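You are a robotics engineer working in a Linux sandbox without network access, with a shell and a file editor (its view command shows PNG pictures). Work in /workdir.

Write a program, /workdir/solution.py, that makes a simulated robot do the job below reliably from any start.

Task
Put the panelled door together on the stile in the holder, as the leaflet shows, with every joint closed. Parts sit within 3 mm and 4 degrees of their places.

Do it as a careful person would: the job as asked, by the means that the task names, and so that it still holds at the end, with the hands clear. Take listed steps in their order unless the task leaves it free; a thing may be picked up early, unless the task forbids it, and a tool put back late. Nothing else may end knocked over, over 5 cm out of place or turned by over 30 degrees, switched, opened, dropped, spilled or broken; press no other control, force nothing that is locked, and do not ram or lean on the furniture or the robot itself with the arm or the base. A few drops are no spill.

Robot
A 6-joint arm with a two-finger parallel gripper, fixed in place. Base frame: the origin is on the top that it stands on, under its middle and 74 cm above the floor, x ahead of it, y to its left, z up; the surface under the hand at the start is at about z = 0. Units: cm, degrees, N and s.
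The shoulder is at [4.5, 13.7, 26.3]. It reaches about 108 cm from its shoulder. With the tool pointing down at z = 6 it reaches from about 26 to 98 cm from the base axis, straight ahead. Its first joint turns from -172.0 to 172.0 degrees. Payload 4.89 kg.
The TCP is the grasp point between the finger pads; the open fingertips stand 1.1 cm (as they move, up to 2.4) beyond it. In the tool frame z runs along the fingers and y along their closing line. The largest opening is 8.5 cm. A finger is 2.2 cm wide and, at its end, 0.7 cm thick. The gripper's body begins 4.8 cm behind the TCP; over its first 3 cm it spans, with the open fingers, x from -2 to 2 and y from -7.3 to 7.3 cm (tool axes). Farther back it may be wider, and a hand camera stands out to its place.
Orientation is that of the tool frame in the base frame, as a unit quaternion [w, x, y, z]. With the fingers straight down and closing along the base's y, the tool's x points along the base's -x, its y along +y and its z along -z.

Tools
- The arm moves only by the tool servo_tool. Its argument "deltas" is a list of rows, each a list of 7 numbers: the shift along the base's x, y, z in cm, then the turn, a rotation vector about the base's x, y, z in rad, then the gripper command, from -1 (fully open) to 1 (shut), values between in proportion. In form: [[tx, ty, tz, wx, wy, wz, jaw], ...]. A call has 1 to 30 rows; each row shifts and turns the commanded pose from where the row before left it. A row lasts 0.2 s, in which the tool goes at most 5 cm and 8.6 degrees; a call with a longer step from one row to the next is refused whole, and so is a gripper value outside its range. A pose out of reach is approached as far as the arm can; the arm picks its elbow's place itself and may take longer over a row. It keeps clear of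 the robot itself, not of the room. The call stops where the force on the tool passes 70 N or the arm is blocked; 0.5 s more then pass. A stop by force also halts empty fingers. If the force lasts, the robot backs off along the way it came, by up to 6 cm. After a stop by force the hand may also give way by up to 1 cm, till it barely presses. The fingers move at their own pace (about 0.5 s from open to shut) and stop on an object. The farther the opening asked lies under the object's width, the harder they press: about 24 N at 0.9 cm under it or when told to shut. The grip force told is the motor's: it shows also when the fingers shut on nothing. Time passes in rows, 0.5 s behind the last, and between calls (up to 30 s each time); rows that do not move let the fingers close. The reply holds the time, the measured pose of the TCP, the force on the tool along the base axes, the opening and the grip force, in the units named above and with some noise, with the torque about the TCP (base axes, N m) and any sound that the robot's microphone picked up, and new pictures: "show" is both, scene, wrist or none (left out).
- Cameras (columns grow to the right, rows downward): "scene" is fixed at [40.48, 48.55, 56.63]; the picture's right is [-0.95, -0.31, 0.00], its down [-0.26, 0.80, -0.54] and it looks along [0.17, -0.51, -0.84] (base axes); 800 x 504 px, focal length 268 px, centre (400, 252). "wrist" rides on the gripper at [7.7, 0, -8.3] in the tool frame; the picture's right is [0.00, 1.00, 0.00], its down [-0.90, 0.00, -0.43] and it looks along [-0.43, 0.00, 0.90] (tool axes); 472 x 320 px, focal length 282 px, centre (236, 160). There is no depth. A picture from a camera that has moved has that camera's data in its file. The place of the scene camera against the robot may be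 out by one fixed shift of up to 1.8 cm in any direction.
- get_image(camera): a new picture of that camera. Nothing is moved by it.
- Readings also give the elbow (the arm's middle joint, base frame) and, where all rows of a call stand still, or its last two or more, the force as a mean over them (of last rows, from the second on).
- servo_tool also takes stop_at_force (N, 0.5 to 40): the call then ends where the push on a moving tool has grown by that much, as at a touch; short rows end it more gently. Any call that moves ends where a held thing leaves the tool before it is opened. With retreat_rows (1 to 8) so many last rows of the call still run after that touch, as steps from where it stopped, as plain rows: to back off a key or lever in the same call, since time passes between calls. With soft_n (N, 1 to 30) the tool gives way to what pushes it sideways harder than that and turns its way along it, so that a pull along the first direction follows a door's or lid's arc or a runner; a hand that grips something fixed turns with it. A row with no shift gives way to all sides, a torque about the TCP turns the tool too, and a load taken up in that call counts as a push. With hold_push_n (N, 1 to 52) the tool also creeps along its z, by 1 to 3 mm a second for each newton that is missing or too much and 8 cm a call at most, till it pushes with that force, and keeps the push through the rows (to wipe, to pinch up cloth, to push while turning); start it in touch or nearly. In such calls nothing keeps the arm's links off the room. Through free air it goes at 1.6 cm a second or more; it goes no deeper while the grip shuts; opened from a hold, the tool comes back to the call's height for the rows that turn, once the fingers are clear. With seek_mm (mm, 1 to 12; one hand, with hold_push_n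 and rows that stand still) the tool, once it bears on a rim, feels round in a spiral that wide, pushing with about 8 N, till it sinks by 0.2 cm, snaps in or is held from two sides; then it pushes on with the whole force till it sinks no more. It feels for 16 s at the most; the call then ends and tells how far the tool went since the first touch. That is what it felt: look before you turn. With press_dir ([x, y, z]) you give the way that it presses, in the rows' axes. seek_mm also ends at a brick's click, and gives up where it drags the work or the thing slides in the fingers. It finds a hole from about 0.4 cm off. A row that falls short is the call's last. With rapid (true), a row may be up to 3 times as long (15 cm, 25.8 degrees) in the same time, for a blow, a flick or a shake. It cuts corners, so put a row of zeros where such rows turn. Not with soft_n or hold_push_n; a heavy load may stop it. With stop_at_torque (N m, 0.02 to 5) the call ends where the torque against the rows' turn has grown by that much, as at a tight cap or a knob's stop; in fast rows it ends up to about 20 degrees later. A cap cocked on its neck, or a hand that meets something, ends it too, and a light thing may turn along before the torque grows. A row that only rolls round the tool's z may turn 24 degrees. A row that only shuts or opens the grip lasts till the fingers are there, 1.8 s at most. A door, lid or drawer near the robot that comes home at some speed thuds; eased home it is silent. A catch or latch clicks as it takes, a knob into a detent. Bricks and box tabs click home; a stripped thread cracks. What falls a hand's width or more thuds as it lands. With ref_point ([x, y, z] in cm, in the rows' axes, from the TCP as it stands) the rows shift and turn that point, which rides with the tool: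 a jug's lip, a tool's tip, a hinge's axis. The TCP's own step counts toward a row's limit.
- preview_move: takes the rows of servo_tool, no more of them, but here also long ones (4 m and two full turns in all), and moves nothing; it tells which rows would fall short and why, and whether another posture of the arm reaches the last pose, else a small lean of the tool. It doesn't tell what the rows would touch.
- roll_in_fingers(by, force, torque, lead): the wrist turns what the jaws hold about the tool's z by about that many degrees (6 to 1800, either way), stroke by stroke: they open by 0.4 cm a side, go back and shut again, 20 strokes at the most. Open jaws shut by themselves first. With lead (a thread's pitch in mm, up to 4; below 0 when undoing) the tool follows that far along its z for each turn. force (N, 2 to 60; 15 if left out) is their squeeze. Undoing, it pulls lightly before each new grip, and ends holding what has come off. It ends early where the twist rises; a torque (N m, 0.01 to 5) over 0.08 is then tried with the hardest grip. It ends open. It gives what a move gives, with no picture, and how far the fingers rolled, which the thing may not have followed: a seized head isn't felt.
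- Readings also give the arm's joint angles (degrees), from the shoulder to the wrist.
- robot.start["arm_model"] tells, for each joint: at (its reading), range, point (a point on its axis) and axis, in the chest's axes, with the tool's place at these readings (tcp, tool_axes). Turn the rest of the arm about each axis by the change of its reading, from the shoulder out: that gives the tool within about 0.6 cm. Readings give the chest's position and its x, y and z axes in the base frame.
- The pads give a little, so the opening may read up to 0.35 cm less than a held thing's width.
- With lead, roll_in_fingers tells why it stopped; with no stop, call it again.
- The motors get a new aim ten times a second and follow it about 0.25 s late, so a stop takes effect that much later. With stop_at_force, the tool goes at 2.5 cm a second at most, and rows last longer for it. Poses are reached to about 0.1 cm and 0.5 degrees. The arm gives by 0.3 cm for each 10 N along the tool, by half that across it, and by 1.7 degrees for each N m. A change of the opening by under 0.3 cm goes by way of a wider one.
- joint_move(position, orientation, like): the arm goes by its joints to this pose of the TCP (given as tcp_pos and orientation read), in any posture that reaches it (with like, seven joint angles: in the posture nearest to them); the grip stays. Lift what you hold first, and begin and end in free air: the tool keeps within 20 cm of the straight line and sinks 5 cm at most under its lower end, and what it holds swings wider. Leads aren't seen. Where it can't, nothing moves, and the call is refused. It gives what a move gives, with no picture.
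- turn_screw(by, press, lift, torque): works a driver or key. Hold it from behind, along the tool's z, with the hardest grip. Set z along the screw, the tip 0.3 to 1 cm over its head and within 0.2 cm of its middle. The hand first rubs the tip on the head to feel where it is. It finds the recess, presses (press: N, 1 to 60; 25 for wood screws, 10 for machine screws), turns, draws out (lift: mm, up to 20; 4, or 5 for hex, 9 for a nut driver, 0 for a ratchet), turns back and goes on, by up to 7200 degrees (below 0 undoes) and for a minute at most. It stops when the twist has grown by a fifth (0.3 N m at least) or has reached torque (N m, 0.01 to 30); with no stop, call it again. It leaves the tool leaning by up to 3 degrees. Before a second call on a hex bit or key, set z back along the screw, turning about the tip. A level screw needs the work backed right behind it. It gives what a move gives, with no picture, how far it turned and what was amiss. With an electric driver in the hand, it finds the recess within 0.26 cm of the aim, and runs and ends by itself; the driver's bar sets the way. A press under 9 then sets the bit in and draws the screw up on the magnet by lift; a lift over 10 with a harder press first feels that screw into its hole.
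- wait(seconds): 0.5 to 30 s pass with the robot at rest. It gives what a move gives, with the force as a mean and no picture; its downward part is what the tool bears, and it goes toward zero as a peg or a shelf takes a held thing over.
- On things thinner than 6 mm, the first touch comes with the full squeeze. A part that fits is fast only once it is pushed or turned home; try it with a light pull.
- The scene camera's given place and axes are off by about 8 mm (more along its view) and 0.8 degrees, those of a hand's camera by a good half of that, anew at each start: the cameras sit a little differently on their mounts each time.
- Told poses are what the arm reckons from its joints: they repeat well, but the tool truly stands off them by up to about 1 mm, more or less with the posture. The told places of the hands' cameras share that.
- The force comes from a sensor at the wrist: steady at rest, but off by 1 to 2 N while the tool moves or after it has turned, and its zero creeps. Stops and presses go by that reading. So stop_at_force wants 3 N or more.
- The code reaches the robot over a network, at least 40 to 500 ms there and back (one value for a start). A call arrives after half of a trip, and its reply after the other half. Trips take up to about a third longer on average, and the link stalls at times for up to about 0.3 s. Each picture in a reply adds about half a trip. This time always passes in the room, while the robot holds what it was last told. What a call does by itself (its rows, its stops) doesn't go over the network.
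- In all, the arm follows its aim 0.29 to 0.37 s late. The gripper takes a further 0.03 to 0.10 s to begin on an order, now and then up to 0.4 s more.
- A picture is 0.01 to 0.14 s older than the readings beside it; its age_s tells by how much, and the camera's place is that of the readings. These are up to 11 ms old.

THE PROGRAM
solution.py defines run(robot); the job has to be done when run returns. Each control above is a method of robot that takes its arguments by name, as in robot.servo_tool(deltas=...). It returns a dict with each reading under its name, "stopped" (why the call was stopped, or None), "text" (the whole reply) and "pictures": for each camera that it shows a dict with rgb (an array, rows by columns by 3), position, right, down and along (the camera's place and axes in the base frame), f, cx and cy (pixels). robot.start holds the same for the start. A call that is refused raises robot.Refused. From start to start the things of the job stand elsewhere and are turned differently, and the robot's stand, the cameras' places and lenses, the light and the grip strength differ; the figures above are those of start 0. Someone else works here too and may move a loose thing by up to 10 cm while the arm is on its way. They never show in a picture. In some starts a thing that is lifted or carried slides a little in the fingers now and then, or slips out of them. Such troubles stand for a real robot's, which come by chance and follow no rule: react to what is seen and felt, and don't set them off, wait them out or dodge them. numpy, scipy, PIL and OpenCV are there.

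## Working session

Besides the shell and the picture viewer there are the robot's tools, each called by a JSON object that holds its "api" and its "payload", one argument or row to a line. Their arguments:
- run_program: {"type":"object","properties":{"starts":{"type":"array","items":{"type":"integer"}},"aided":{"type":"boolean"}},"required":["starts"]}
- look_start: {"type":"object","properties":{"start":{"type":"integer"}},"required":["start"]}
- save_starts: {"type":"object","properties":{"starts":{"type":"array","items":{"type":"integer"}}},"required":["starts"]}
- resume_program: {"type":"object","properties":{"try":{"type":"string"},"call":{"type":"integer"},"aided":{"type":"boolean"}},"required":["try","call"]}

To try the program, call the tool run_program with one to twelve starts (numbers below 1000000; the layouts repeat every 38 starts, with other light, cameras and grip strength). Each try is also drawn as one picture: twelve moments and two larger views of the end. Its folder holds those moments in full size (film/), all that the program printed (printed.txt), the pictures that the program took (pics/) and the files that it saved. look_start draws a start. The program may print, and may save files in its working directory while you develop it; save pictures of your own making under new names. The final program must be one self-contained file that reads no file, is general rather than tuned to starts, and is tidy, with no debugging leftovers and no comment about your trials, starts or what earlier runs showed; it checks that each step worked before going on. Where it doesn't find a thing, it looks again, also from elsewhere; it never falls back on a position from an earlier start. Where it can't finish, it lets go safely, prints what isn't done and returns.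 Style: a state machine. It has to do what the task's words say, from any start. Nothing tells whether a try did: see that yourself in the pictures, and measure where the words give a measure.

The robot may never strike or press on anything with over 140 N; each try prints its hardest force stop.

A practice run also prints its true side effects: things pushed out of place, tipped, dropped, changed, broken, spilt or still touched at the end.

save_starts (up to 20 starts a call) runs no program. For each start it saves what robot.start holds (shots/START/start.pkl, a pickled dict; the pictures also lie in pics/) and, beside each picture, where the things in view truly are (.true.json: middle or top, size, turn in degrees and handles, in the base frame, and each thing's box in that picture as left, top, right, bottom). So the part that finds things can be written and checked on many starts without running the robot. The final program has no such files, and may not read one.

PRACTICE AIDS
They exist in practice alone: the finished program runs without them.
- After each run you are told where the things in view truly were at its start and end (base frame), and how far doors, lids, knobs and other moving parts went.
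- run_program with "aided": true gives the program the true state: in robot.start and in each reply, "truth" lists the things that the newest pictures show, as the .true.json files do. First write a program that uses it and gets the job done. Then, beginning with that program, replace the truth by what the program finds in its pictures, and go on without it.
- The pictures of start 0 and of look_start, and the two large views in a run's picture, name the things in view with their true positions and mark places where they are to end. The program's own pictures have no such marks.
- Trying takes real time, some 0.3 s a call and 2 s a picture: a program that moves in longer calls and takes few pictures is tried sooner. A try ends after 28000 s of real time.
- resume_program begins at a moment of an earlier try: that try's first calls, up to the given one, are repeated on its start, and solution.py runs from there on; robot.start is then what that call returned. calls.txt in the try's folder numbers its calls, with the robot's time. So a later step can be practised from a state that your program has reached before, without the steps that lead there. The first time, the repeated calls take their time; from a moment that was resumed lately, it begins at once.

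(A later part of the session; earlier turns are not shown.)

```bash
cd /workdir && ls src dev && wc -l src/* && cat src/a_head.py src/b_parts.py src/d_arm.py
```

```text
dev:
b.sh
base.py
build.sh
dbg.py
dims.py
l.sh
list.py
mont.py
ov.py
r.sh
rec.py
show.py
t_cal.py
t_cal2.py
t_fake.py
t_find.py
t_hold.py
t_pan.py
t_plan.py
t_scene.py
t_self.py
t_self2.py
t_self3.py
t_stand.py
t_why.py
t_why2.py
truthutil.py
x_collect.py
x_cross.py
x_force.py
x_grip.py
x_play.py
x_prev.py
x_proto.py
x_run.py

src:
a_head.py
b_parts.py
c_kin.py
d_arm.py
e_vision.py
f_find.py
g_bench.py
h_hand.py
i_survey.py
j_join.py
k_job.py
  121 src/a_head.py
   86 src/b_parts.py
  184 src/c_kin.py
   99 src/d_arm.py
  171 src/e_vision.py
  124 src/f_find.py
   69 src/g_bench.py
  206 src/h_hand.py
  225 src/i_survey.py
  140 src/j_join.py
  134 src/k_job.py
 1559 total
"""Puts a panelled door together on the stile in the holder.

The order is the leaflet's: stile, twin-grooved rail, end rails, panels, closing stile.
Lengths are in cm, angles in degrees and forces in N; a pose is a 4 x 4 matrix in the base frame.
"""
import copy
import itertools
from dataclasses import dataclass, field

import cv2
import numpy as np
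from scipy.ndimage import gaussian_filter1d
from scipy.optimize import least_squares
from scipy.spatial.transform import Rotation


class Trouble(Exception):
    """A step did not work; the state machine decides what follows."""


# ---------------------------------------------------------------------------------------------
# Geometry
# ---------------------------------------------------------------------------------------------

EX, EY, UP = np.eye(3)


def unit(v):
    return np.asarray(v, float) / np.linalg.norm(v, axis=-1, keepdims=True)


def level(v):
    """The horizontal direction of a vector."""
    return unit([v[0], v[1], 0.0])


def heading(degrees):
    return np.array([np.cos(np.radians(degrees)), np.sin(np.radians(degrees)), 0.0])


def rotation(axis, degrees):
    """The rotation matrix (or matrices, for many angles) about an axis."""
    return Rotation.from_rotvec(np.multiply.outer(np.radians(degrees), unit(axis))).as_matrix()


def pose(axes=np.eye(3), place=(0, 0, 0)):
    result = np.eye(4)
    result[:3, :3], result[:3, 3] = axes, place
    return result


def axes_from(z, x):
    """Axes with the given z, and x as near to the given one as it can be."""
    z = unit(z)
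    x = unit(x - z * np.dot(x, z))
    return np.column_stack([x, np.cross(z, x), z])


def apply(frame, points):
    return np.asarray(points, float) @ frame[:3, :3].T + frame[:3, 3]


def inverse(frame):
    return pose(frame[:3, :3].T, -frame[:3, :3].T @ frame[:3, 3])


def shifted(frame, by):
    return pose(frame[:3, :3], frame[:3, 3] + by)


def turned(frame, axis, degrees, about):
    turn = rotation(axis, degrees)
    return pose(turn @ frame[:3, :3], about + turn @ (frame[:3, 3] - about))


def stepped(frame, step):
    """A pose after a shift and a turn about its own origin, both given in the base axes."""
    return pose(Rotation.from_rotvec(step[3:6]).as_matrix() @ frame[:3, :3], frame[:3, 3] + step[:3])


def step_between(start, end):
    turn = Rotation.from_matrix(end[:3, :3] @ start[:3, :3].T).as_rotvec()
    return np.r_[end[:3, 3] - start[:3, 3], turn]


@dataclass
class Box:
    pose: np.ndarray
    half: np.ndarray
    padding: float = 0.0

    def placed(self, frame):
        return Box(frame @ self.pose, self.half, self.padding)

    def distance(self, points):
        """Signed distance of points from the box."""
        outside = np.abs(apply(inverse(self.pose), points)) - self.half
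        return np.linalg.norm(np.maximum(outside, 0), axis=-1) + np.minimum(outside.max(-1), 0) - self.padding

    def hides(self, points, eye):
        """Which of the lines of sight from the eye to the points pass through the box."""
        to_box = inverse(self.pose)
        start = apply(to_box, eye)
        ray = apply(to_box, points) - start
        ray = np.where(np.abs(ray) < 1e-9, 1e-9, ray)
        a, b = (-self.half - start) / ray, (self.half - start) / ray
        enter, leave = np.minimum(a, b).max(-1), np.maximum(a, b).min(-1)
        return (enter < leave) & (leave > 0) & (enter < 0.995)

    def spheres(self):
        """Rows of (x, y, z, radius) that fill the box."""
        radius = self.half.min()
        spans = [np.linspace(-h, h, 1 + int(np.ceil(h - 1e-6))) for h in self.half - radius]
        centres = apply(self.pose, list(itertools.product(*spans)))
        return np.c_[centres, np.full(len(centres), radius)]


def box(centre, half, padding=0.0):
    return Box(pose(place=centre), np.array(half, float), padding)


# ---------------------------------------------------------------------------------------------
# The parts. In a part's own frame x runs along the stiles, y through the door and z up the rails.
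# ---------------------------------------------------------------------------------------------

GROOVE_DEPTH, MIDDLE_MORTISE, END_MORTISE = 0.8, 3.5, 15.5
EDGE = np.dtype([("point", float, 3), ("outward", float, 3), ("facing", float, 3), ("side", int)])


def outline(centre, u, v, hole=False, sides=(0, 1, 2, 3)):
    """Sample points on the sides (+u, -u, +v, -v) of a rectangle that faces along u x v.

    "outward" leads from the light side of an edge to its dark side: off a face, or into a hole.
    """
    result = []
    for side in sides:
        across, along = [(u, v), (-u, v), (v, u), (-v, u)][side]
        length = np.linalg.norm(along)
        reach = max(1 - 0.4 / length, 0.3)
        samples = np.zeros(int(np.clip(5 * length, 4, 36)), EDGE)
        samples["point"] = centre + across + np.outer(np.linspace(-reach, reach, len(samples)), along)
        samples["outward"] = unit(-across if hole else across)
        samples["facing"] = unit(np.cross(u, v))
        result.append(samples)
    return result


class Shape:
    """A rigid thing: the boxes that it fills and the edges by which it is recognised."""

    def __init__(self, name, boxes, sides):
        self.name, self.boxes = name, boxes
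        self.edges = np.concatenate(sides)
        self.edges["side"] = np.repeat(np.arange(len(sides)), [len(side) for side in sides])

    def at(self, frame):
        return [part.placed(frame) for part in self.boxes]


def rail_shape():
    sides = []
    for face in (1, -1):
        sides += outline(face * EY, 6 * UP, 2 * face * EX) + outline(2 * face * EX, face * EY, 6 * UP)
        for end in (1, -1):
            sides += outline(0.33 * face * EY + 7.2 * end * UP, 0.8 * end * UP, 1.2 * face * end * EX, sides=(0, 2, 3))
    return Shape("rail", [box([0, 0, 0], [2, 1, 6]), box([0, 0, 0], [1.2, 0.33, 8])], sides)


def stile_shape():
    sides = outline(EY, 2 * UP, 17.5 * EX) + outline(-EY, 17.5 * EX, 2 * UP)
    sides += outline(2 * UP, 17.5 * EX, EY) + outline(-2 * UP, EY, 17.5 * EX)
    sides += outline(2 * UP, 16.72 * EX, 0.36 * EY, hole=True)
    sides += outline((2 - GROOVE_DEPTH) * UP + MIDDLE_MORTISE * EX, 1.22 * EX, 0.36 * EY, hole=True, sides=(0, 1))
    return Shape("stile", [box([0, 0, 0], [17.5, 1, 2])], sides)


def panel_shape(name, half_width):
    sides = outline(6.75 * UP, half_width * EX, 0.25 * EY)
    for face in (1, -1):
        sides += outline(0.25 * face * EY + UP, 5.7 * UP, half_width * face * EX, sides=(2, 3))
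    return Shape(name, [box([0, 0, 0], [half_width, 0.2, 6.7]), box([0, 0, 0], [half_width - 2, 0.7, 4.7])], sides)


def finger_shape():
    """The dark pads of the open fingers, in the tool frame."""
    sides = []
    for side in (1, -1):
        sides += outline(np.array([0, 4.26 * side, -0.5]), 1.6 * UP, -1.1 * side * EX, True, (0, 2 + (side < 0)))
        sides += outline(np.array([0, 4.39 * side, -0.5]), 1.6 * UP, -1.1 * side * EX, True, (2 + (side > 0),))
    return Shape("fingers", [], sides)


RAIL, STILE, FINGERS = rail_shape(), stile_shape(), finger_shape()
LONG_PANEL, SHORT_PANEL = panel_shape("long panel", 8.2), panel_shape("short panel", 4.7)
PANEL_IN_RACK = 8.55
LEAFLET_PAGE = pose(rotation(EX, -27), [0, -2.9, 13.25])
LEAFLET = [Box(LEAFLET_PAGE, np.array([21.5, 1, 15.3])),
           Box(pose(rotation(EX, 12.5), [0, 6.7, 13.25]), np.array([21.5, 1, 14]))]
HOLDER_TOP, SEAT = 3.0, 3.2
HOLDER_RIM = outline(HOLDER_TOP * UP, 20 * EX, 3.6 * EY)
HOLDER = Shape("holder", [box([0, 0, 1.5], [20, 3.6, 1.5])], HOLDER_RIM)
EMPTY_HOLDER = Shape("empty holder", HOLDER.boxes,
                     HOLDER_RIM + outline(HOLDER_TOP * UP, 17.55 * EX, 1.06 * EY, hole=True))
FILLED_HOLDER = Shape("holder with its stile", HOLDER.boxes + STILE.at(pose(place=SEAT * UP)),
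                      HOLDER_RIM + outline((SEAT + 2) * UP, 16.72 * EX, 0.36 * EY, hole=True))


# ---------------------------------------------------------------------------------------------
# Moving the arm
# ---------------------------------------------------------------------------------------------

SENSOR_BACK = 14.0


def between(start, end, pace):
    """Poses, one a row, on the straight way from start to end."""
    step = step_between(start, end)
    count = 1 + int(max(np.linalg.norm(step[:3]) / pace, np.linalg.norm(step[3:]) / min(0.1, pace / 12)))
    return [stepped(start, step * (row + 1) / count) for row in range(count)]


def eased(count):
    """Shares of a move for so many rows, starting and ending gently."""
    speeds = np.minimum(np.minimum(np.arange(count), np.arange(count)[::-1]) + 1, 3)
    return np.cumsum(speeds) / speeds.sum()


class Arm:
    """Sends rows to the robot and keeps track of the commanded pose and the last reading."""

    def __init__(self, robot):
        self.robot = robot
        self.kinematics = Kinematics(robot.start)
        self.reading = robot.start
        self.aim = self.tool
        self.jaw = -1.0

    @property
    def tool(self):
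        return pose(Rotation.from_quat(np.roll(self.reading["orientation"], -1)).as_matrix(), self.reading["tcp_pos"])

    @property
    def joints(self):
        return np.delete(np.array(self.reading["joint angles"], float), 2)

    @property
    def gap(self):
        return self.reading["finger_gap"]

    @property
    def torque(self):
        """The torque (N cm) about the wrist's sensor, where the force reading's drift does not enter it."""
        return 100 * np.array(self.reading["moment"]) + np.cross(SENSOR_BACK * self.tool[:3, 2], self.reading["wrist_force"])

    def send(self, poses, **options):
        """Goes through the poses, one a row. Returns why the arm stopped short, or None."""
        for first in range(0, len(poses), 30):
            chunk = list(poses[first:first + 30])
            rows = [[*step_between(a, b).tolist(), self.jaw] for a, b in zip([self.aim] + chunk, chunk)]
            try:
                self.reading = self.robot.servo_tool(deltas=rows, **options)
            except self.robot.Refused as refusal:
                raise Trouble(f"a move was refused: {refusal}") from refusal
            self.aim = self.tool if self.reading["stopped"] else chunk[-1]
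            if self.reading["stopped"]:
                break
        return self.reading["stopped"]

    def line(self, goal, pace=2.0, rest=0, **options):
        """Goes straight to a pose at so many cm a row. Returns why the arm stopped short, or None."""
        return self.send(between(self.aim, goal, pace) + [goal] * rest, **options)

    def touch(self, shift, force, pace):
        """Shifts the tool till it meets something, which it then rests against. Returns whether it did."""
        start, way = self.aim, unit(shift)
        stopped = self.line(shifted(start, shift), pace, stop_at_force=force)
        if stopped:
            self.aim = shifted(start, way * np.dot(self.tool[:3, 3] - start[:3, 3], way))
        return bool(stopped)

    def follow(self, route, pace):
        """Goes through joint waypoints. Returns why the arm stopped short, or None."""
        rows = []
        for a, b in zip(route, route[1:]):
            for count in itertools.count(1 + int(np.abs(b - a).max() / (2.2 * pace))):
                tools = self.kinematics.chain(a + np.outer(np.r_[0, eased(count)], b - a))[0]
                steps = np.array([step_between(*pair) for pair in zip(tools, tools[1:])])
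                if np.linalg.norm(steps.reshape(-1, 2, 3) * [[1], [34]], axis=2).max() < pace:
                    rows.extend(tools[1:])
                    break
        stopped = self.send(rows + rows[-1:])
        return stopped or ("the arm took another posture" if np.abs(self.joints - route[-1]).max() > 15 else None)

    def set_gap(self, gap):
        self.jaw = float(np.clip(1 - 2 * gap / FULL_GAP, -1, 1))

    def open_to(self, gap):
        self.set_gap(gap)
        self.send([self.aim] * 4)

    def relax(self):
        """Lets the tool give way till nothing strains it."""
        self.send([self.aim] * 8, soft_n=2)
        self.aim = self.tool
```

```bash
cd /workdir && cat src/h_hand.py src/j_join.py
```

```text
# ---------------------------------------------------------------------------------------------
# The hand: looking, taking, carrying and letting go
# ---------------------------------------------------------------------------------------------

APPROACH = 7.5


@dataclass
class Grasp:
    """The tool's pose in a part's frame, and the part's width between the fingers."""
    pose: np.ndarray
    width: float
    cost: float

    @property
    def opening(self):
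        return max(self.width + 1.0, 3.0)


@dataclass
class Plan:
    """How a part is taken and where it is set, with the arm's posture at both places."""
    grasp: Grasp
    goal: np.ndarray
    taking: int
    setting: int
    cost: float


def grasps_for(part, leans, shifts=(0,)):
    """Grasps from above across a part, the hand leaning along its length; earlier leans and shifts are preferred."""
    up = np.round(part.pose[2, :3])
    half = part.shape.boxes[0].half
    length = UP if part.shape is RAIL else EX
    width = 2 * abs(np.dot(np.cross(up, length), half))
    depth = 1.75
    if part.shape in (LONG_PANEL, SHORT_PANEL):
        width, depth = 1.4, 5.0
    result = []
    for (i, lean), (j, shift), ahead in itertools.product(enumerate(leans), enumerate(shifts), (length, -length)):
        cos, sin, _ = heading(lean)
        axes = axes_from(sin * ahead - cos * up, ahead)
        lowest = fingertip(width) * cos + 1.1 * abs(sin)
        place = up * (abs(np.dot(up, half)) - depth + lowest) + ahead * (shift - 1.3 * sin)
        result.append(Grasp(pose(axes, place), width, i + 1.5 * j))
    return result


class Hand:
    def __init__(self, robot, bench):
        self.robot, self.bench, self.arm = robot, bench, Arm(robot)
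        self.mount = np.eye(4)
        self.held = None
        self.hold = np.eye(4)
        self.held_gap = 0.0

    def planner(self, gap=None, without=None, loaded=True):
        load = self.held.shape.at(self.hold) if self.held and loaded else ()
        return Planner(self.arm.kinematics, self.bench.obstacles(without), self.arm.gap if gap is None else gap, load)

    def check(self, stopped):
        """Raises Trouble if the held part is gone or a move stopped short."""
        if self.held and abs(self.arm.gap - self.held_gap) > 0.5:
            name, self.held = self.held.shape.name, None
            raise Trouble(f"the {name} slipped out of the fingers")
        if stopped:
            raise Trouble(stopped)

    def go(self, goal, posture=1):
        """Takes the tool to a pose along a free path."""
        planner = self.planner()
        joints = planner.kinematics.solve(goal, posture)[0]
        route = None if np.isnan(joints[0]) else planner.path(self.arm.joints, joints)
        if route is None:
            raise Trouble("there is no free way for the arm")
        self.check(self.arm.follow(route, pace=3.5 if self.held else 4.2))

    def slide(self, goal, pace=1.5, **options):
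        """A straight move that must not meet anything."""
        self.check(self.arm.line(goal, pace, **options))

    def shift(self, by, pace=1.5, **options):
        self.slide(shifted(self.arm.aim, by), pace, **options)

    def touch(self, shift, force, pace=0.12):
        """A slow straight move that ends at a touch. Returns whether there was one."""
        touched = self.arm.touch(shift, force, pace)
        self.check(None)
        return touched

    def settle(self, goal):
        """Goes to a near pose in free air, and trims the command till the readings agree with it."""
        self.slide(goal, rest=1)
        for _ in range(2):
            error = step_between(self.arm.tool, goal)
            if np.linalg.norm(error[:3]) > 1 or np.linalg.norm(error[3:]) > 0.05:
                raise Trouble("the arm does not reach its pose")
            if np.linalg.norm(error[:3]) < 0.03 and np.linalg.norm(error[3:]) < 0.002:
                break
            self.slide(stepped(self.arm.aim, error), rest=1)

    def picture(self):
        tool, gap = self.arm.tool, self.arm.gap
        fingers = [box([0, side * (gap / 2 + 1), fingertip(gap) - 5], [1.2, 1, 5.1]).placed(tool) for side in (1, -1)]
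        return View(self.robot.get_image(camera="wrist")["pictures"]["wrist"], self.mount, fingers)

    def look(self, points, eyes):
        """A wrist picture of all the points, from the first of the camera places that the arm can take, or None."""
        points = np.asarray(points, float)
        aims = np.array(list(itertools.product(range(0, 360, 15), (0, -10, 10, -18, 18), (0, -14, 14))))
        turns = Rotation.from_euler("ZXY", aims, degrees=True).as_matrix()
        if self.arm.jaw > -1:
            self.arm.open_to(FULL_GAP)
        planner = self.planner()
        for eye in eyes:
            cameras = np.tile(pose(place=eye), (len(aims), 1, 1))
            cameras[:, :3, :3] = axes_from(points.mean(0) - eye, heading(7)) @ turns
            local = np.einsum("nji,kj->nki", cameras[:, :3, :3], points - eye)
            x, y = np.abs(local[..., 0] / local[..., 2]), local[..., 1] / local[..., 2]
            framed = ((x < 0.8) & (np.abs(y) < 0.53) & ((y < 0.17) | (x < 0.29))).all(1)
            if not framed.any():
                continue
            tools = cameras[framed] @ inverse(CAMERA_IN_TOOL)
            joints, room = planner.rate(tools)
            cost = travel(self.arm.joints, joints) + np.abs(aims[framed, 1:]).sum(1) - 6 * np.minimum(room, 4)
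            for index in sorted(np.flatnonzero(room > 1.5), key=cost.__getitem__)[:2]:
                if planner.path(self.arm.joints, joints[index]) is not None:
                    self.go(tools[index])
                    return self.picture()
        return None

    def plan_transfer(self, part, grasps, goals, stroke, start=None):
        """The best Plan to take a part and to lower it over a stroke (from, to) above one of the goals, or None."""
        planner = self.planner(grasps[0].opening, without=part)
        picks = np.array([(part.pose if start is None else start) @ grasp.pose for grasp in grasps])
        pick_joints, pick_room = planner.rate_strokes(picks, [APPROACH * UP])
        options = [(index, goal) for index in np.flatnonzero(pick_room >= 0) for goal in goals]
        if not options:
            return None
        chosen = [index for index, _ in options]
        places = np.array([shifted(goal, stroke[1] * UP) @ grasps[index].pose for index, goal in options])
        joints, room = planner.rate_strokes(places, [(stroke[0] - stroke[1]) * UP, -5 * places[:, :3, 2]])
        cost = np.array([grasps[index].cost for index in chosen]) + travel(pick_joints[chosen], joints) / 60
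        cost += strain(joints) + strain(pick_joints[chosen])
        cost[(room < 0) | (places[:, 2, 2] > 0.05)] = np.inf
        best = cost.argmin()
        index, goal = options[best]
        plan = Plan(grasps[index], goal, np.sign(pick_joints[index, 4]), np.sign(joints[best, 4]), cost[best])
        return plan if np.isfinite(plan.cost) else None

    def take(self, part, plan):
        """Looks once more at a part from just above, grips it and lifts it."""
        grasp = plan.grasp
        self.go(shifted(part.pose @ grasp.pose, APPROACH * UP), plan.taking)
        if part.shape in LIES:
            frame, support, _ = fit([self.picture()], part.shape, part.pose, screens=self.bench.solids(part))
            debug("last look", support, step_between(part.pose, frame) * [1, 1, 1, 57, 57, 57])
            if support < 0.6:
                raise Trouble(f"the {part.shape.name} is no longer where it was seen")
            part.pose = frame
        goal = part.pose @ grasp.pose
        self.arm.open_to(grasp.opening)
        self.settle(shifted(goal, (2.5 if part.shape in LIES else 6) * UP))
        debug("before", self.picture() and 0)
        self.shift((goal[2, 3] - self.arm.tool[2, 3]) * UP, pace=0.3, stop_at_force=6)
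        self.arm.open_to(grasp.width + 0.1)
        self.arm.open_to(0)
        debug("gripped", self.arm.gap, step_between(self.arm.tool, goal) * [1, 1, 1, 57, 57, 57])
        if not -0.5 < self.arm.gap - grasp.width < 0.25:
            raise Trouble(f"the fingers did not close on the {part.shape.name}")
        error = step_between(inverse(grasp.pose), inverse(self.arm.tool) @ part.pose)
        self.hold = stepped(inverse(grasp.pose), error * [1, 0, 1, 0, 1, 0])
        self.held, self.held_gap = part, self.arm.gap
        self.bench.loose.remove(part)
        self.check_hold()
        self.shift(2 * UP, pace=0.5)
        self.shift((APPROACH - 2) * UP)
        self.check_hold()

    @property
    def carried(self):
        """The pose of the held part."""
        return self.arm.tool @ self.hold

    def tool_for(self, frame):
        """The tool pose that gives the held part this pose."""
        return frame @ inverse(self.hold)

    def check_hold(self):
        """Measures how the part now sits between the fingers, where it can slide and swivel."""
        view, (x, y, z) = self.picture(), self.arm.tool[:3, :3].T
        freedom = np.array([[*x, 0, 0, 0], [*z, 0, 0, 0], [0, 0, 0, *y]])
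        frame, support, sides = fit([view], self.held.shape, self.carried, freedom, (12, 6, 3, 2), lit=False)
        hold = inverse(self.arm.tool) @ frame
        debug("hold", support, sides, step_between(self.hold, hold) * [1, 1, 1, 57, 57, 57])
        debug_truth(self)

    def release(self, back=5.0):
        """Opens the fingers a little and draws them back along their length."""
        part, self.held = self.held, None
        part.pose = self.carried
        self.arm.open_to(self.held_gap + 1.2)
        self.slide(self.arm.aim @ pose(place=-back * UP), pace=1.0)
        return part


# ---------------------------------------------------------------------------------------------
# Making the joints, by touch
# ---------------------------------------------------------------------------------------------

TENON = 2.0
SLOT_DEPTH = HOLDER_TOP + 2 - SEAT


def to_and_fro(step, count):
    """0, +step, -step, +2 step, -2 step and so on."""
    return [0.0] + [side * step * n for n in range(1, count + 1) for side in (1, -1)]


class Joiner:
    """Lowers the held part into its place. Heights are those of the part above its seat."""

    def __init__(self, hand, plan):
        self.hand, self.arm, self.plan, self.goal = hand, hand.arm, plan, plan.goal
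        self.along, self.through = hand.bench.holder[:3, :2].T

    @property
    def height(self):
        return self.hand.carried[2, 3] - self.goal[2, 3]

    def hover(self, frame):
        """Carries the part to a pose, and allows for how it then sits in the fingers."""
        self.hand.go(self.hand.tool_for(shifted(frame, 2 * UP)), self.plan.setting)
        self.hand.check_hold()
        self.hand.settle(self.hand.tool_for(frame))

    def sink(self, height, force, pace=0.12):
        """Lowers the part to a height unless it meets something. Returns whether it got there."""
        self.hand.touch((height - self.height) * UP, force, pace)
        debug_join(self, "sink", height)
        return self.height < height + 0.25

    def feel_in(self, height, force, offsets):
        """Tries offsets (along, through, twist) from where the part hangs till it sinks to a height."""
        start, middle = self.arm.tool, self.hand.carried[:3, 3]
        for along, through, twist in offsets:
            if along or through or twist:
                self.hand.settle(shifted(turned(start, UP, twist, middle), along * self.along + through * self.through))
            if self.sink(height, force):
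                return
            self.hand.shift((start[2, 3] - self.arm.tool[2, 3]) * UP)
        raise Trouble(f"the {self.hand.held.shape.name} does not find its way in")

    def seat(self, force):
        """Pushes the part home, giving way to the joint wherever it binds."""
        for _ in range(6):
            before = self.height
            self.sink(-0.04 * force - 0.4, force, pace=0.2)
            self.arm.relax()
            if before - self.height < 0.05:
                break

    def first_stile(self):
        """One end goes in first, wiped across the slot till it drops; the rest follows like a scissor blade."""
        hand, foot = self.hand, self.goal[:3, 3] + 17.5 * self.along - 2 * UP
        tilted = shifted(turned(self.goal, self.through, 4, foot), -0.7 * self.along)
        self.hover(shifted(tilted, (SLOT_DEPTH + 0.5) * UP))
        start, free = self.arm.aim, self.arm.torque
        corners = [shifted(start, 0.3 * (-1) ** n * self.through * (0 < n < 8) - 0.15 * n * UP) for n in range(9)]
        hand.check(self.arm.send([row for a, b in zip(corners, corners[1:]) for row in between(a, b, 0.1)]))
        debug_join(self, "wiped", (self.arm.torque - free) @ self.through)
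        if abs(np.dot(self.arm.torque - free, self.through)) > 25:
            raise Trouble("the stile's end does not drop into the holder")
        hand.touch(-0.7 * UP, 4)
        hand.touch(1.6 * self.along, 4, pace=0.08)
        debug_join(self, "wall", 0)
        foot = hand.carried[:3, 3] + foot - self.goal[:3, 3] - 1.2 * UP
        hand.slide(turned(shifted(self.arm.aim, 0.08 * self.along), self.through, -4, foot), pace=0.06)
        debug_join(self, "level", (self.arm.torque - free) @ self.through)
        self.seat(15)
        hand.release()

    def rub(self, stride, count, dither):
        """Moves on stride by stride under a light push, to and fro against sticking. Returns how far the part dropped."""
        base, top = self.arm.aim, self.height
        for _ in range(count + 3):
            before, caught = self.height, top - self.height > 0.15
            self.arm.aim = base = shifted(base, (self.arm.tool[2, 3] - base[2, 3]) * UP)
            rows = [shifted(base, (not caught) * stride * n / 8 + dither * np.sin(n * np.pi / 4)) for n in range(1, 9)]
            self.hand.check(self.arm.send(rows, hold_push_n=4, press_dir=[0, 0, -1]))
            base = rows[-1]
            if caught and before - self.height < 0.05:
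                break
        debug_join(self, "rub", _)
        self.arm.relax()
        return top - self.height

    def rail(self):
        """The tenon is set on a lip of the stile, rubbed across it into the groove, and along that into the mortise."""
        hand = self.hand
        inward = -np.sign(np.dot(self.goal[:3, 3] - hand.bench.holder[:3, 3], self.along)) * self.along
        beyond = np.sign(np.dot(hand.tool_for(self.goal)[:3, 2], self.through)) * self.through
        self.hover(shifted(self.goal, (TENON + 1.5) * UP + 0.6 * inward + 0.55 * beyond))
        above = self.arm.aim
        for tried in range(3):
            if not self.sink(TENON - 0.6, 3):
                break
            hand.slide(shifted(above, -0.6 * tried * beyond))
            hand.shift(-0.6 * beyond)
        lip = self.height
        if not 0.4 < self.rub(-0.08 * beyond, 20, 0.25 * inward) < 1.3:
            raise Trouble("the rail does not find the groove")
        self.rub(-0.15 * inward, 7, 0.1 * inward)
        self.seat(20)
        if lip - self.height < TENON - 0.6:
            raise Trouble("the rail does not find the mortise")
        hand.release()

    def panel(self):
        """The panel passes between the rails' upper tenons, finds both grooves and slides down them."""
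        shoulders = 12 + GROOVE_DEPTH
        self.hover(shifted(self.goal, (shoulders + TENON + 1.5) * UP))
        self.feel_in(shoulders + 1.2, 3, [(along, 0, 0) for along in to_and_fro(0.25, 4)])
        self.feel_in(shoulders - 0.6, 6, self.across(self.hand.held.shape.boxes[0].half[0]))
        self.seat(12)
        self.hand.release(7)

    def closing_stile(self):
        """The stile is hung on the three tenons, as deep as the finger under it allows."""
        hand = self.hand
        self.hover(shifted(self.goal, (TENON + 0.4) * UP))
        self.feel_in(TENON - 0.6, 8, self.across(END_MORTISE))
        away = -np.sign(np.dot(self.arm.tool[:3, 2], self.through)) * self.through
        self.arm.set_gap(hand.held_gap + 0.5)
        hand.held = None
        hand.shift(0.2 * UP, rest=4)
        hand.shift(2.5 * away, pace=0.2)
        hand.slide(self.arm.aim @ pose(place=-3 * UP))

    @staticmethod
    def across(half_length):
        """Offsets that move both ends of a part through the door, each for itself; the small ones first."""
        ends = sorted(itertools.product(to_and_fro(0.15, 2), repeat=2), key=lambda pair: np.hypot(*pair))
        return [(0, (a + b) / 2, np.degrees((a - b) / 2 / half_length)) for a, b in ends]
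```

```bash
cd /workdir && cat src/i_survey.py src/k_job.py; cat dev/b.sh dev/r.sh dev/l.sh dev/dbg.py dev/x_run.py
```

```text
# ---------------------------------------------------------------------------------------------
# Surveying the bench and reading the parts
# ---------------------------------------------------------------------------------------------

def corners(x0, x1, y0, y1, z=0.0):
    return [(x, y, z) for x in (x0, x1) for y in (y0, y1)]


def eyes_over(place, heights):
    """Camera places above a point: straight over it first, then more and more to a side."""
    offsets = [np.zeros(3)] + [reach * heading(angle) for reach in (5, 11, 18) for angle in range(0, 360, 60)]
    return [place * [1, 1, 0] + offset + height * UP for offset in offsets for height in heights]


class Surveyor:
    def __init__(self, hand):
        self.hand, self.arm, self.bench = hand, hand.arm, hand.bench

    def find_holder(self):
        """Finds the holder in the scene picture or, failing that, by turning the hand's camera all round."""
        self.hand.slide(shifted(self.arm.aim, max(40 - self.arm.aim[2, 3], 0) * UP), pace=4)
        lookout = self.arm.aim
        for turn in (None, 0, 65, 130, -65, -130, 180):
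            self.bench.holder = None
            if turn is None:
                view = View(self.hand.robot.get_image(camera="scene")["pictures"]["scene"])
            else:
                goal = lookout @ pose(rotation(UP, turn))
                if self.hand.planner().rate(goal)[1][0] < 0:
                    continue
                self.hand.go(goal)
                view = self.hand.picture()
            for score, top in find_rectangles(view, (20, 3.6), HOLDER_TOP, np.zeros(3), 80, count=1, cell=0.5):
                debug("holder", turn, score)
                if score > 0.5 and self.measure_holder(shifted(top, -HOLDER_TOP * UP)):
                    return
        self.bench.holder = None
        raise Trouble("the holder was not found")

    def measure_holder(self, guess):
        """Confirms the holder from above, and measures it and the wrist camera from several sides."""
        bench, views, tools = self.bench, [], []
        bench.set_holder(guess)
        view = self.hand.look(bench.point(*corners(-25, 25, -10, 10)), eyes_over(guess[:3, 3], (42, 48)))
        found = find_rectangles(view, (20, 3.6), HOLDER_TOP, guess[:3, 3], 15, count=1) if view else []
        if not found or found[0][0] < 0.5:
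            return False
        bench.set_holder(shifted(found[0][1], -HOLDER_TOP * UP))
        views, tools = [view], [self.arm.tool]
        first = self.arm.aim
        for roll, lean in ((70, 0), (-70, 0), (0, 25), (30, -15)):
            around = turned(shifted(first, -5 * UP), bench.holder[:3, 0], -lean, bench.holder[:3, 3])
            goals = [turned(around, around[:3, :3] @ CAMERA_IN_TOOL[:3, 2], roll * share, bench.holder[:3, 3])
                     for share in (1, 0.7, -1.8, 0.4)]
            goals = [goal for goal, room in zip(goals, self.hand.planner().rate(goals)[1]) if room > 1.5]
            if goals:
                self.hand.go(goals[0])
                views.append(self.hand.picture())
                tools.append(self.arm.tool)
        for view in views:
            view.camera = view.told
        self.hand.mount, frame = calibrate(views, tools, HOLDER, bench.holder)
        bench.set_holder(frame)
        empty, filled = (fit(views, shape, frame, reaches=(2,))[1] for shape in (EMPTY_HOLDER, FILLED_HOLDER))
        debug("calibrated", len(views), frame[:3, 3], empty, filled, step_between(np.eye(4), self.hand.mount))
        if filled > empty:
            bench.fitted["first stile"] = Part(STILE, shifted(frame, SEAT * UP))
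        return max(empty, filled) > 0.75

    def survey(self):
        """Looks over the bench for the leaflet, the rack and all loose rails and stiles."""
        bench, views = self.bench, []
        for x, y in ((-30, 4), (0, -8), (30, 4)):
            view = self.hand.look(bench.point(*corners(x - 26, x + 26, y - 14, y + 14)),
                                  eyes_over(bench.point([x * 0.8, max(y, 0), 0])[0], (50, 55)))
            views += [view] if view else []
        if bench.leaflet is None:
            self.find_leaflet(views)
        self.note_parts(views)
        if bench.rack is None:
            self.find_rack(views)
        bench.surveyed = True

    def find_leaflet(self, views):
        spans = [((14, 4, 3), (4, 3, 10)), ((4, 4, 4), (0.7, 0.6, 1.5))]
        behind = self.bench.holder @ pose(rotation(UP, 180), [0, -24, 0])
        frame, score = search_upright(views, is_paper, [21, 0, 14.85], LEAFLET_PAGE, behind, spans)
        debug("leaflet", frame[:3, 3], score)
        if score > 0.08:
            self.bench.leaflet = frame

    def note_parts(self, views):
        """Renews the list of lying parts; one that has not moved keeps what was read of it."""
        bench = self.bench
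        before = bench.loose
        bench.loose = [part for part in before if part.shape not in LIES]
        screens = bench.solids()
        found = [(support, shape, frame) for view in views for shape in LIES
                 for support, frame in find_lying(view, shape, view.on_plane(view.centre, 0), 42, screens)]
        for _, shape, frame in sorted(found, key=lambda item: (item[1] is RAIL, -item[0])):
            frame = shifted(frame, bench.holder[2, 3] * UP)
            core = apply(frame, shape.boxes[0].spheres()[:, :3])
            if all(solid.distance(core).min() > 0.2 for solid in bench.solids()):
                same = [part for part in before if part.shape is shape and part.boxes[0].distance(core).max() < -0.5]
                bench.loose.append(same[0] if same else Part(shape, frame))
        debug("parts", *[(part.shape.name, part.place.round(1).tolist()) for part in bench.loose])

    def find_rack(self, views):
        """The rack is where most walnut is seen on the bench."""
        bench = self.bench
        points = np.vstack([np.zeros((0, 3))] + [walnut_places(view, bench.solids()) for view in views])
        points = points[(np.abs(apply(inverse(bench.holder), points)[:, :2]) < [55, 22]).all(1)]
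        for _ in range(3):
            if len(points) < 20:
                break
            near = np.linalg.norm(points[:, None] - points, axis=-1) < 12
            crowd = near[near.sum(1).argmax()]
            bench.rack = pose(bench.holder[:3, :3], [*points[crowd].mean(0)[:2], bench.holder[2, 3]])
            if self.find_panels():
                return
            points, bench.rack = points[~crowd], None

    def find_panels(self):
        """Looks down into the rack, where the panels show apart from each other."""
        bench = self.bench
        wanted = [shape for shape in (LONG_PANEL, SHORT_PANEL) if shape.name not in bench.fitted]
        views, panels = [], []
        for asides in ((5, -5), (8, -8)):
            views += [self.hand.look(apply(bench.rack, corners(-9, 9, -6, 6, 15)),
                                     eyes_over(apply(bench.rack, aside * EY), (41, 46))) for aside in asides]
            views = [view for view in views if view]
            frames = {shape: find_panel(views, shape, bench.rack) for shape in wanted if views}
            panels = [Part(shape, frame) for shape, frame in frames.items() if frame is not None]
            if len(panels) == len(wanted):
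                break
        bench.loose = [part for part in bench.loose if part.shape in LIES] + panels
        if len(panels) == 2:
            bench.rack[:2, 3] = (panels[0].place + panels[1].place)[:2] / 2
        return bool(panels)

    def look_at(self, part, points, eyes):
        """A picture of a part, which must still be where it was; None if the camera cannot get there."""
        view = self.hand.look(apply(part.pose, points), eyes)
        if view is not None:
            frame, support, _ = fit([view], part.shape, part.pose, reaches=(4, 2), screens=self.bench.solids(part))
            debug("look at", part.shape.name, support, step_between(part.pose, frame) * [1, 1, 1, 57, 57, 57])
            if support < 0.5:
                raise Trouble(f"the {part.shape.name} is no longer where it was seen")
            part.pose = frame
        return view

    def is_grooved(self, part, outward, along):
        """Whether a narrow face of a part has a groove; None if it cannot be seen."""
        normal, length = part.pose[:3, :3] @ outward, part.pose[:3, :3] @ along
        points = np.array([2.05 * outward + 4.5 * end * along for end in (1, 0, -1)])
        low = apply(part.pose, points) - 0.65 * UP * part.lies_flat
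        slopes = np.radians([45, 38, 30] if part.lies_flat else [90])
        eyes = [part.place + distance * (np.sin(slope) * normal + np.cos(slope) * UP) + aside * length
                for slope in slopes for aside in (0, 8, -8) for distance in (21, 17, 26)]
        eyes = [eye for eye in eyes if not any(solid.hides(low, eye).sum() > 1 for solid in self.bench.solids(part))]
        view = self.look_at(part, points * 1.7, eyes)
        if view is None:
            return None
        depth = groove_depth(view, part.pose, outward, along, 4.5)
        debug("groove", part.place, normal, depth)
        return bool(depth > 0.17)

    def read_rails(self):
        """Finds out which edges of the loose rails are grooved, the edges that face the robot first."""
        rails = [part for part in self.bench.loose if part.shape is RAIL]
        edges = [(rail, side) for rail in rails for side in (1, -1)]
        edges.sort(key=lambda edge: (edge[1] * np.dot(edge[0].pose[:3, 0], edge[0].place) > 0, np.linalg.norm(edge[0].place)))
        for rail, side in edges:
            self.deduce_grooves(rails)
            if side not in rail.grooves:
                grooved = self.is_grooved(rail, side * EX, UP)
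                if grooved is not None:
                    rail.grooves[side] = grooved
        self.deduce_grooves(rails)
        return rails

    def deduce_grooves(self, rails):
        """Every rail has a groove, and just one of the three has two."""
        plain = sum(False in rail.grooves.values() for rail in rails)
        twin_known = "middle rail" in self.bench.fitted or any(sum(rail.grooves.values()) == 2 for rail in rails)
        for rail in rails:
            if len(rail.grooves) == 1:
                (side, grooved), = rail.grooves.items()
                if not grooved or twin_known or plain == 2:
                    rail.grooves[-side] = not (grooved and twin_known)
            rail.read = len(rail.grooves) == 2

    def measure_stile(self, stile):
        """Measures a stile in a picture that shows both its ends."""
        ends = [(x, y, z) for x in (-19, 19) for y in (-1, 1) for z in (-2, 2)]
        return self.look_at(stile, ends, eyes_over(stile.place, (31, 36, 44)))

    def read_stile(self, stile):
        """Turns a stile's frame so that the groove is at +z and the middle mortise at +x. Returns whether it could."""
        if stile.read:
            return True
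        if np.dot(stile.pose[:3, 2], self.bench.holder[:3, 1] + UP) < 0:
            stile.pose = stile.pose @ HALF_TURN["y"]
        for _ in range(1 + stile.lies_flat):
            evidence = 0.0
            for slopes in ((20, 26), (16, 30), (24, 33)):
                length, _, normal = stile.pose[:3, :3].T
                slopes = np.radians(slopes) * stile.lies_flat
                eyes = [stile.place + distance * (np.cos(slope) * normal + np.sin(slope) * UP) + aside * length
                        for slope in slopes for aside in (0, 6, -6, 12, -12) for distance in (24, 20, 30, 38)]
                mouth = apply(stile.pose, [(-5, 0, 2.1), (5, 0, 2.1)])
                eyes = [eye for eye in eyes if not any(s.hides(mouth, eye).any() for s in self.bench.solids(stile))]
                view = self.look_at(stile, [(-8, 0, 2), (8, 0, 2)], eyes)
                if view is None or groove_depth(view, stile.pose, UP, EX, 7) < 0.17:
                    break
                evidence += mortise_side(view, stile.pose)
                debug("mortise", evidence, stile.pose[:3, 0], groove_depth(view, stile.pose, UP, EX, 7))
                if abs(evidence) > 0.08:
                    stile.pose = stile.pose if evidence > 0 else stile.pose @ HALF_TURN["z"]
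                    stile.read = True
                    return True
            stile.pose = stile.pose @ HALF_TURN["y"]
        return False


# ---------------------------------------------------------------------------------------------
# The job
# ---------------------------------------------------------------------------------------------

@dataclass
class Step:
    """One part of the leaflet: its place and turns in the door's frame, the stroke down to it, and how it is joined."""
    name: str
    shape: Shape
    place: tuple
    turns: str
    stroke: tuple
    join: callable

    def goals(self, door):
        return [door @ pose(place=self.place) @ HALF_TURN.get(turn, np.eye(4)) for turn in self.turns]


STEPS = [
    Step("first stile", STILE, (0, 0, 0), "-", (6, 0), Joiner.first_stile),
    Step("middle rail", RAIL, (MIDDLE_MORTISE, 0, 8), "-xyz", (5, 0), Joiner.rail),
    Step("end rail by the short panel", RAIL, (END_MORTISE, 0, 8), "yz", (5, 0), Joiner.rail),
    Step("end rail by the long panel", RAIL, (-END_MORTISE, 0, 8), "-x", (5, 0), Joiner.rail),
    Step("long panel", LONG_PANEL, (-6, 0, 7.95), "-z", (17.5, 0), Joiner.panel),
    Step("short panel", SHORT_PANEL, (9.5, 0, 7.95), "-z", (17.5, 0), Joiner.panel),
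    Step("closing stile", STILE, (0, 0, 16), "x", (5, 2.2), Joiner.closing_stile),
]
PANEL_GRASPS = ((0, 15, -15, 22, 30), (0, 1.5))
GRASPS = {  # shape: leans and shifts
    RAIL: ((45, 37, 53, 30, 60, 22, 15, -30, -22, -15), (0, -2)),
    STILE: ((0, 15, -15, 30, -30, 38, 45, 52), (0, 2, -2, 5, -5, 8, -8)),
    LONG_PANEL: PANEL_GRASPS,
    SHORT_PANEL: PANEL_GRASPS,
}


class Job:
    """A state machine. Each state is a method that returns the next one; Trouble leads to recover."""

    def __init__(self, robot):
        self.bench = Bench()
        self.hand = Hand(robot, self.bench)
        self.surveyor = Surveyor(self.hand)
        self.step = self.part = self.plan = None
        self.troubles = 0
        self.closed = False

    def run(self):
        state = self.find_holder
        while state:
            debug_state(self, state)
            try:
                state = state()
            except Trouble as trouble:
                print(f"{state.__name__}: {trouble}")
                debug("TROUBLE", trouble)
                self.troubles += 1
                state = self.recover if self.troubles < 4 and not self.hand.held else None

    def find_holder(self):
        self.surveyor.find_holder()
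        return self.survey

    def survey(self):
        self.surveyor.survey()
        return self.choose

    def choose(self):
        bench = self.bench
        if "first stile" in bench.fitted and bench.door is None:
            stile = bench.fitted["first stile"]
            if not self.surveyor.read_stile(stile):
                raise Trouble("the stile in the holder cannot be read")
            self.surveyor.measure_stile(stile)
            bench.door = stile.pose
        self.step = next((step for step in STEPS if step.name not in bench.fitted), None)
        if self.step is None:
            return self.press
        door = bench.door if bench.door is not None else shifted(bench.holder @ HALF_TURN["z"], SEAT * UP)
        options = [(part, self.hand.plan_transfer(part, grasps_for(part, *GRASPS[part.shape]), self.step.goals(door), self.step.stroke))
                   for part in self.candidates()]
        options = [option for option in options if option[1]]
        if not options:
            raise Trouble(f"no plan for the {self.step.name}")
        self.part, self.plan = min(options, key=lambda option: option[1].cost)
        return self.take

    def candidates(self):
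        step, surveyor = self.step, self.surveyor
        if step.shape is RAIL:
            rails = [rail for rail in surveyor.read_rails() if rail.read]
            for rail in rails:
                if not rail.grooves[1]:
                    rail.pose, rail.grooves = rail.pose @ HALF_TURN["y"], {1: True, -1: False}
            return [rail for rail in rails if rail.grooves[-1] == (step.name == "middle rail")]
        if step.shape is STILE:
            stiles = sorted((part for part in self.bench.loose if part.shape is STILE), key=lambda part: part.lies_flat)
            return [stile for stile in stiles[:1] if surveyor.read_stile(stile) and surveyor.measure_stile(stile)]
        surveyor.find_panels()
        return [part for part in self.bench.loose if part.shape is step.shape]

    def take(self):
        self.hand.take(self.part, self.plan)
        return self.join

    def join(self):
        self.step.join(Joiner(self.hand, self.plan))
        self.part.pose = self.plan.goal
        self.bench.fitted[self.step.name] = self.part
        self.troubles = 0
        return self.choose

    def press(self):
        hand, arm, door = self.hand, self.hand.arm, self.bench.door
        self.bench.fitted["closing stile"].pose[2, 3] += TENON
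        debug("look", hand.look(apply(door, corners(-18, 18, -1, 1, 18) + corners(-18, 18, -1, 1, 2)), self.bench.point([0, 30, 30], [0, 25, 40], [-10, 25, 40])) and 0)
        arm.open_to(0)
        for x, force in ((0, 10), (MIDDLE_MORTISE, 30), (END_MORTISE, 30), (-END_MORTISE, 30)):
            tools = np.array([door @ pose(rotation(UP, turn) @ HAND_DOWN, [x, 0, 21.5 + fingertip(0)]) for turn in (0, 180)])
            joints, room = hand.planner().rate(tools)
            hand.go(tools[np.nanargmin(travel(arm.joints, joints) + 1000 * (room < 0))])
            hand.touch(-5 * UP, force, pace=0.2)
            debug("press", x, arm.tool[2, 3] - fingertip(0) - door[2, 3] - 18)
            hand.shift(4 * UP)
        return None

    def recover(self):
        self.hand.arm.open_to(min(self.hand.arm.gap + 1, FULL_GAP))
        self.hand.shift(max(12 - self.hand.arm.aim[2, 3], 0) * UP)
        return self.survey if self.bench.holder is not None else self.find_holder


def run(robot):
    Job(robot).run()
#!/bin/bash
/workdir/dev/build.sh "dev/rec.py dev/dbg.py ${1:-dev/x_run.py}"; cd /workdir; python3 -c "import solution"
#!/bin/bash
# r.sh run call [runfile]
cd /workdir; dev/b.sh $3; python3 -c "
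import pickle,base64
S=pickle.load(open('runs/$1/snap.pkl','rb')); print('_RESUME=',base64.b64encode(pickle.dumps(S[$2])))" >> solution.py
#!/bin/bash
for r in "$@"; do echo "--- $r"; grep -vE 'look at|\] groove \[|\] mortise [-0-9.]* \[|== (choose|join|surv|find)|gripped|holder|before|last look|leaflet|parts|\] hold|true-mine|\] panel' /workdir/runs/$r/debug.txt; done

_L=[]; _R=[None]
def debug(*a):
    f=lambda v: str(np.round(np.asarray(v,float),2).tolist()).replace(', ',',').replace('-0.0,','0,').replace('0.0,','0,') if isinstance(v,(np.ndarray,float,np.floating)) else v
    _L.append(f"[{_R[0].n if _R[0] else 0}] "+' '.join(str(f(v)) for v in a))
    if _R[0] is None: print(_L[-1])
def _near(hand):
    T=_R[0].truth; c=hand.carried[:3,3]
    return min(T,key=lambda t:np.linalg.norm(c-t['centre'])) if T else None
def debug_truth(hand):
    t=_near(hand)
    if t: debug('  true-mine(tool)',(t['centre']-hand.carried[:3,3])@hand.arm.tool[:3,:3],t['yaw'],t['tilt'])
def debug_join(j,tag,v):
    e=step_between(j.goal,j.hand.carried); R=j.hand.bench.holder[:3,:3]; t=_near(j.hand)
    debug(tag,v,'off',e[:3]@R,np.degrees(e[3:])@R,*(['true',(t['centre']-j.goal[:3,3])@R,t['tilt']] if t else []))
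_SNAP={}
def _snap(job):
    b=job.bench; P=lambda p:(p.shape.name,{k:v for k,v in vars(p).items() if k!='shape'})
    return copy.deepcopy(dict(b={k:v for k,v in vars(b).items() if k not in ('loose','fitted')},loose=[P(p) for p in b.loose],fitted={k:P(p) for k,p in b.fitted.items()},mount=job.hand.mount,jaw=job.hand.arm.jaw))
def _restore(job,d):
    S={s.name:s for s in (RAIL,STILE,LONG_PANEL,SHORT_PANEL)}; P=lambda p:Part(S[p[0]],**p[1]); b=job.bench
    vars(b).update(d['b']); b.loose=[P(p) for p in d['loose']]; b.fitted={k:P(p) for k,p in d['fitted'].items()}; job.hand.mount=d['mount']; job.hand.arm.jaw=d['jaw']
def debug_state(job,state):
    if not job.hand.held: _SNAP[_R[0].n]=_snap(job)
    _R[0].job=job; _R[0].tag=state.__name__+' '+(job.step.name if job.step else ''); 
    debug('==',_R[0].tag,*([job.plan.cost,job.plan.taking,job.plan.setting,(job.plan.goal@job.plan.grasp.pose)[:3,2]@job.bench.holder[:3,:3]] if state.__name__=='take' else []))
def _finish(robot):
    robot.save(); _pk.dump(_SNAP,open('snap.pkl','wb')); open('debug.txt','w').write('\n'.join(_L)+'\n')

_RESUME=None
def _begin(robot):
    robot=_R[0]=_Rec(robot); job=Job(robot); robot.job=job
    if _RESUME:
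        import base64; _restore(job,_pk.loads(base64.b64decode(_RESUME))); job.find_holder=job.choose
    return robot,job
def run(robot):
    robot,job=_begin(robot)
    try: job.run()
    finally: _finish(robot)
```

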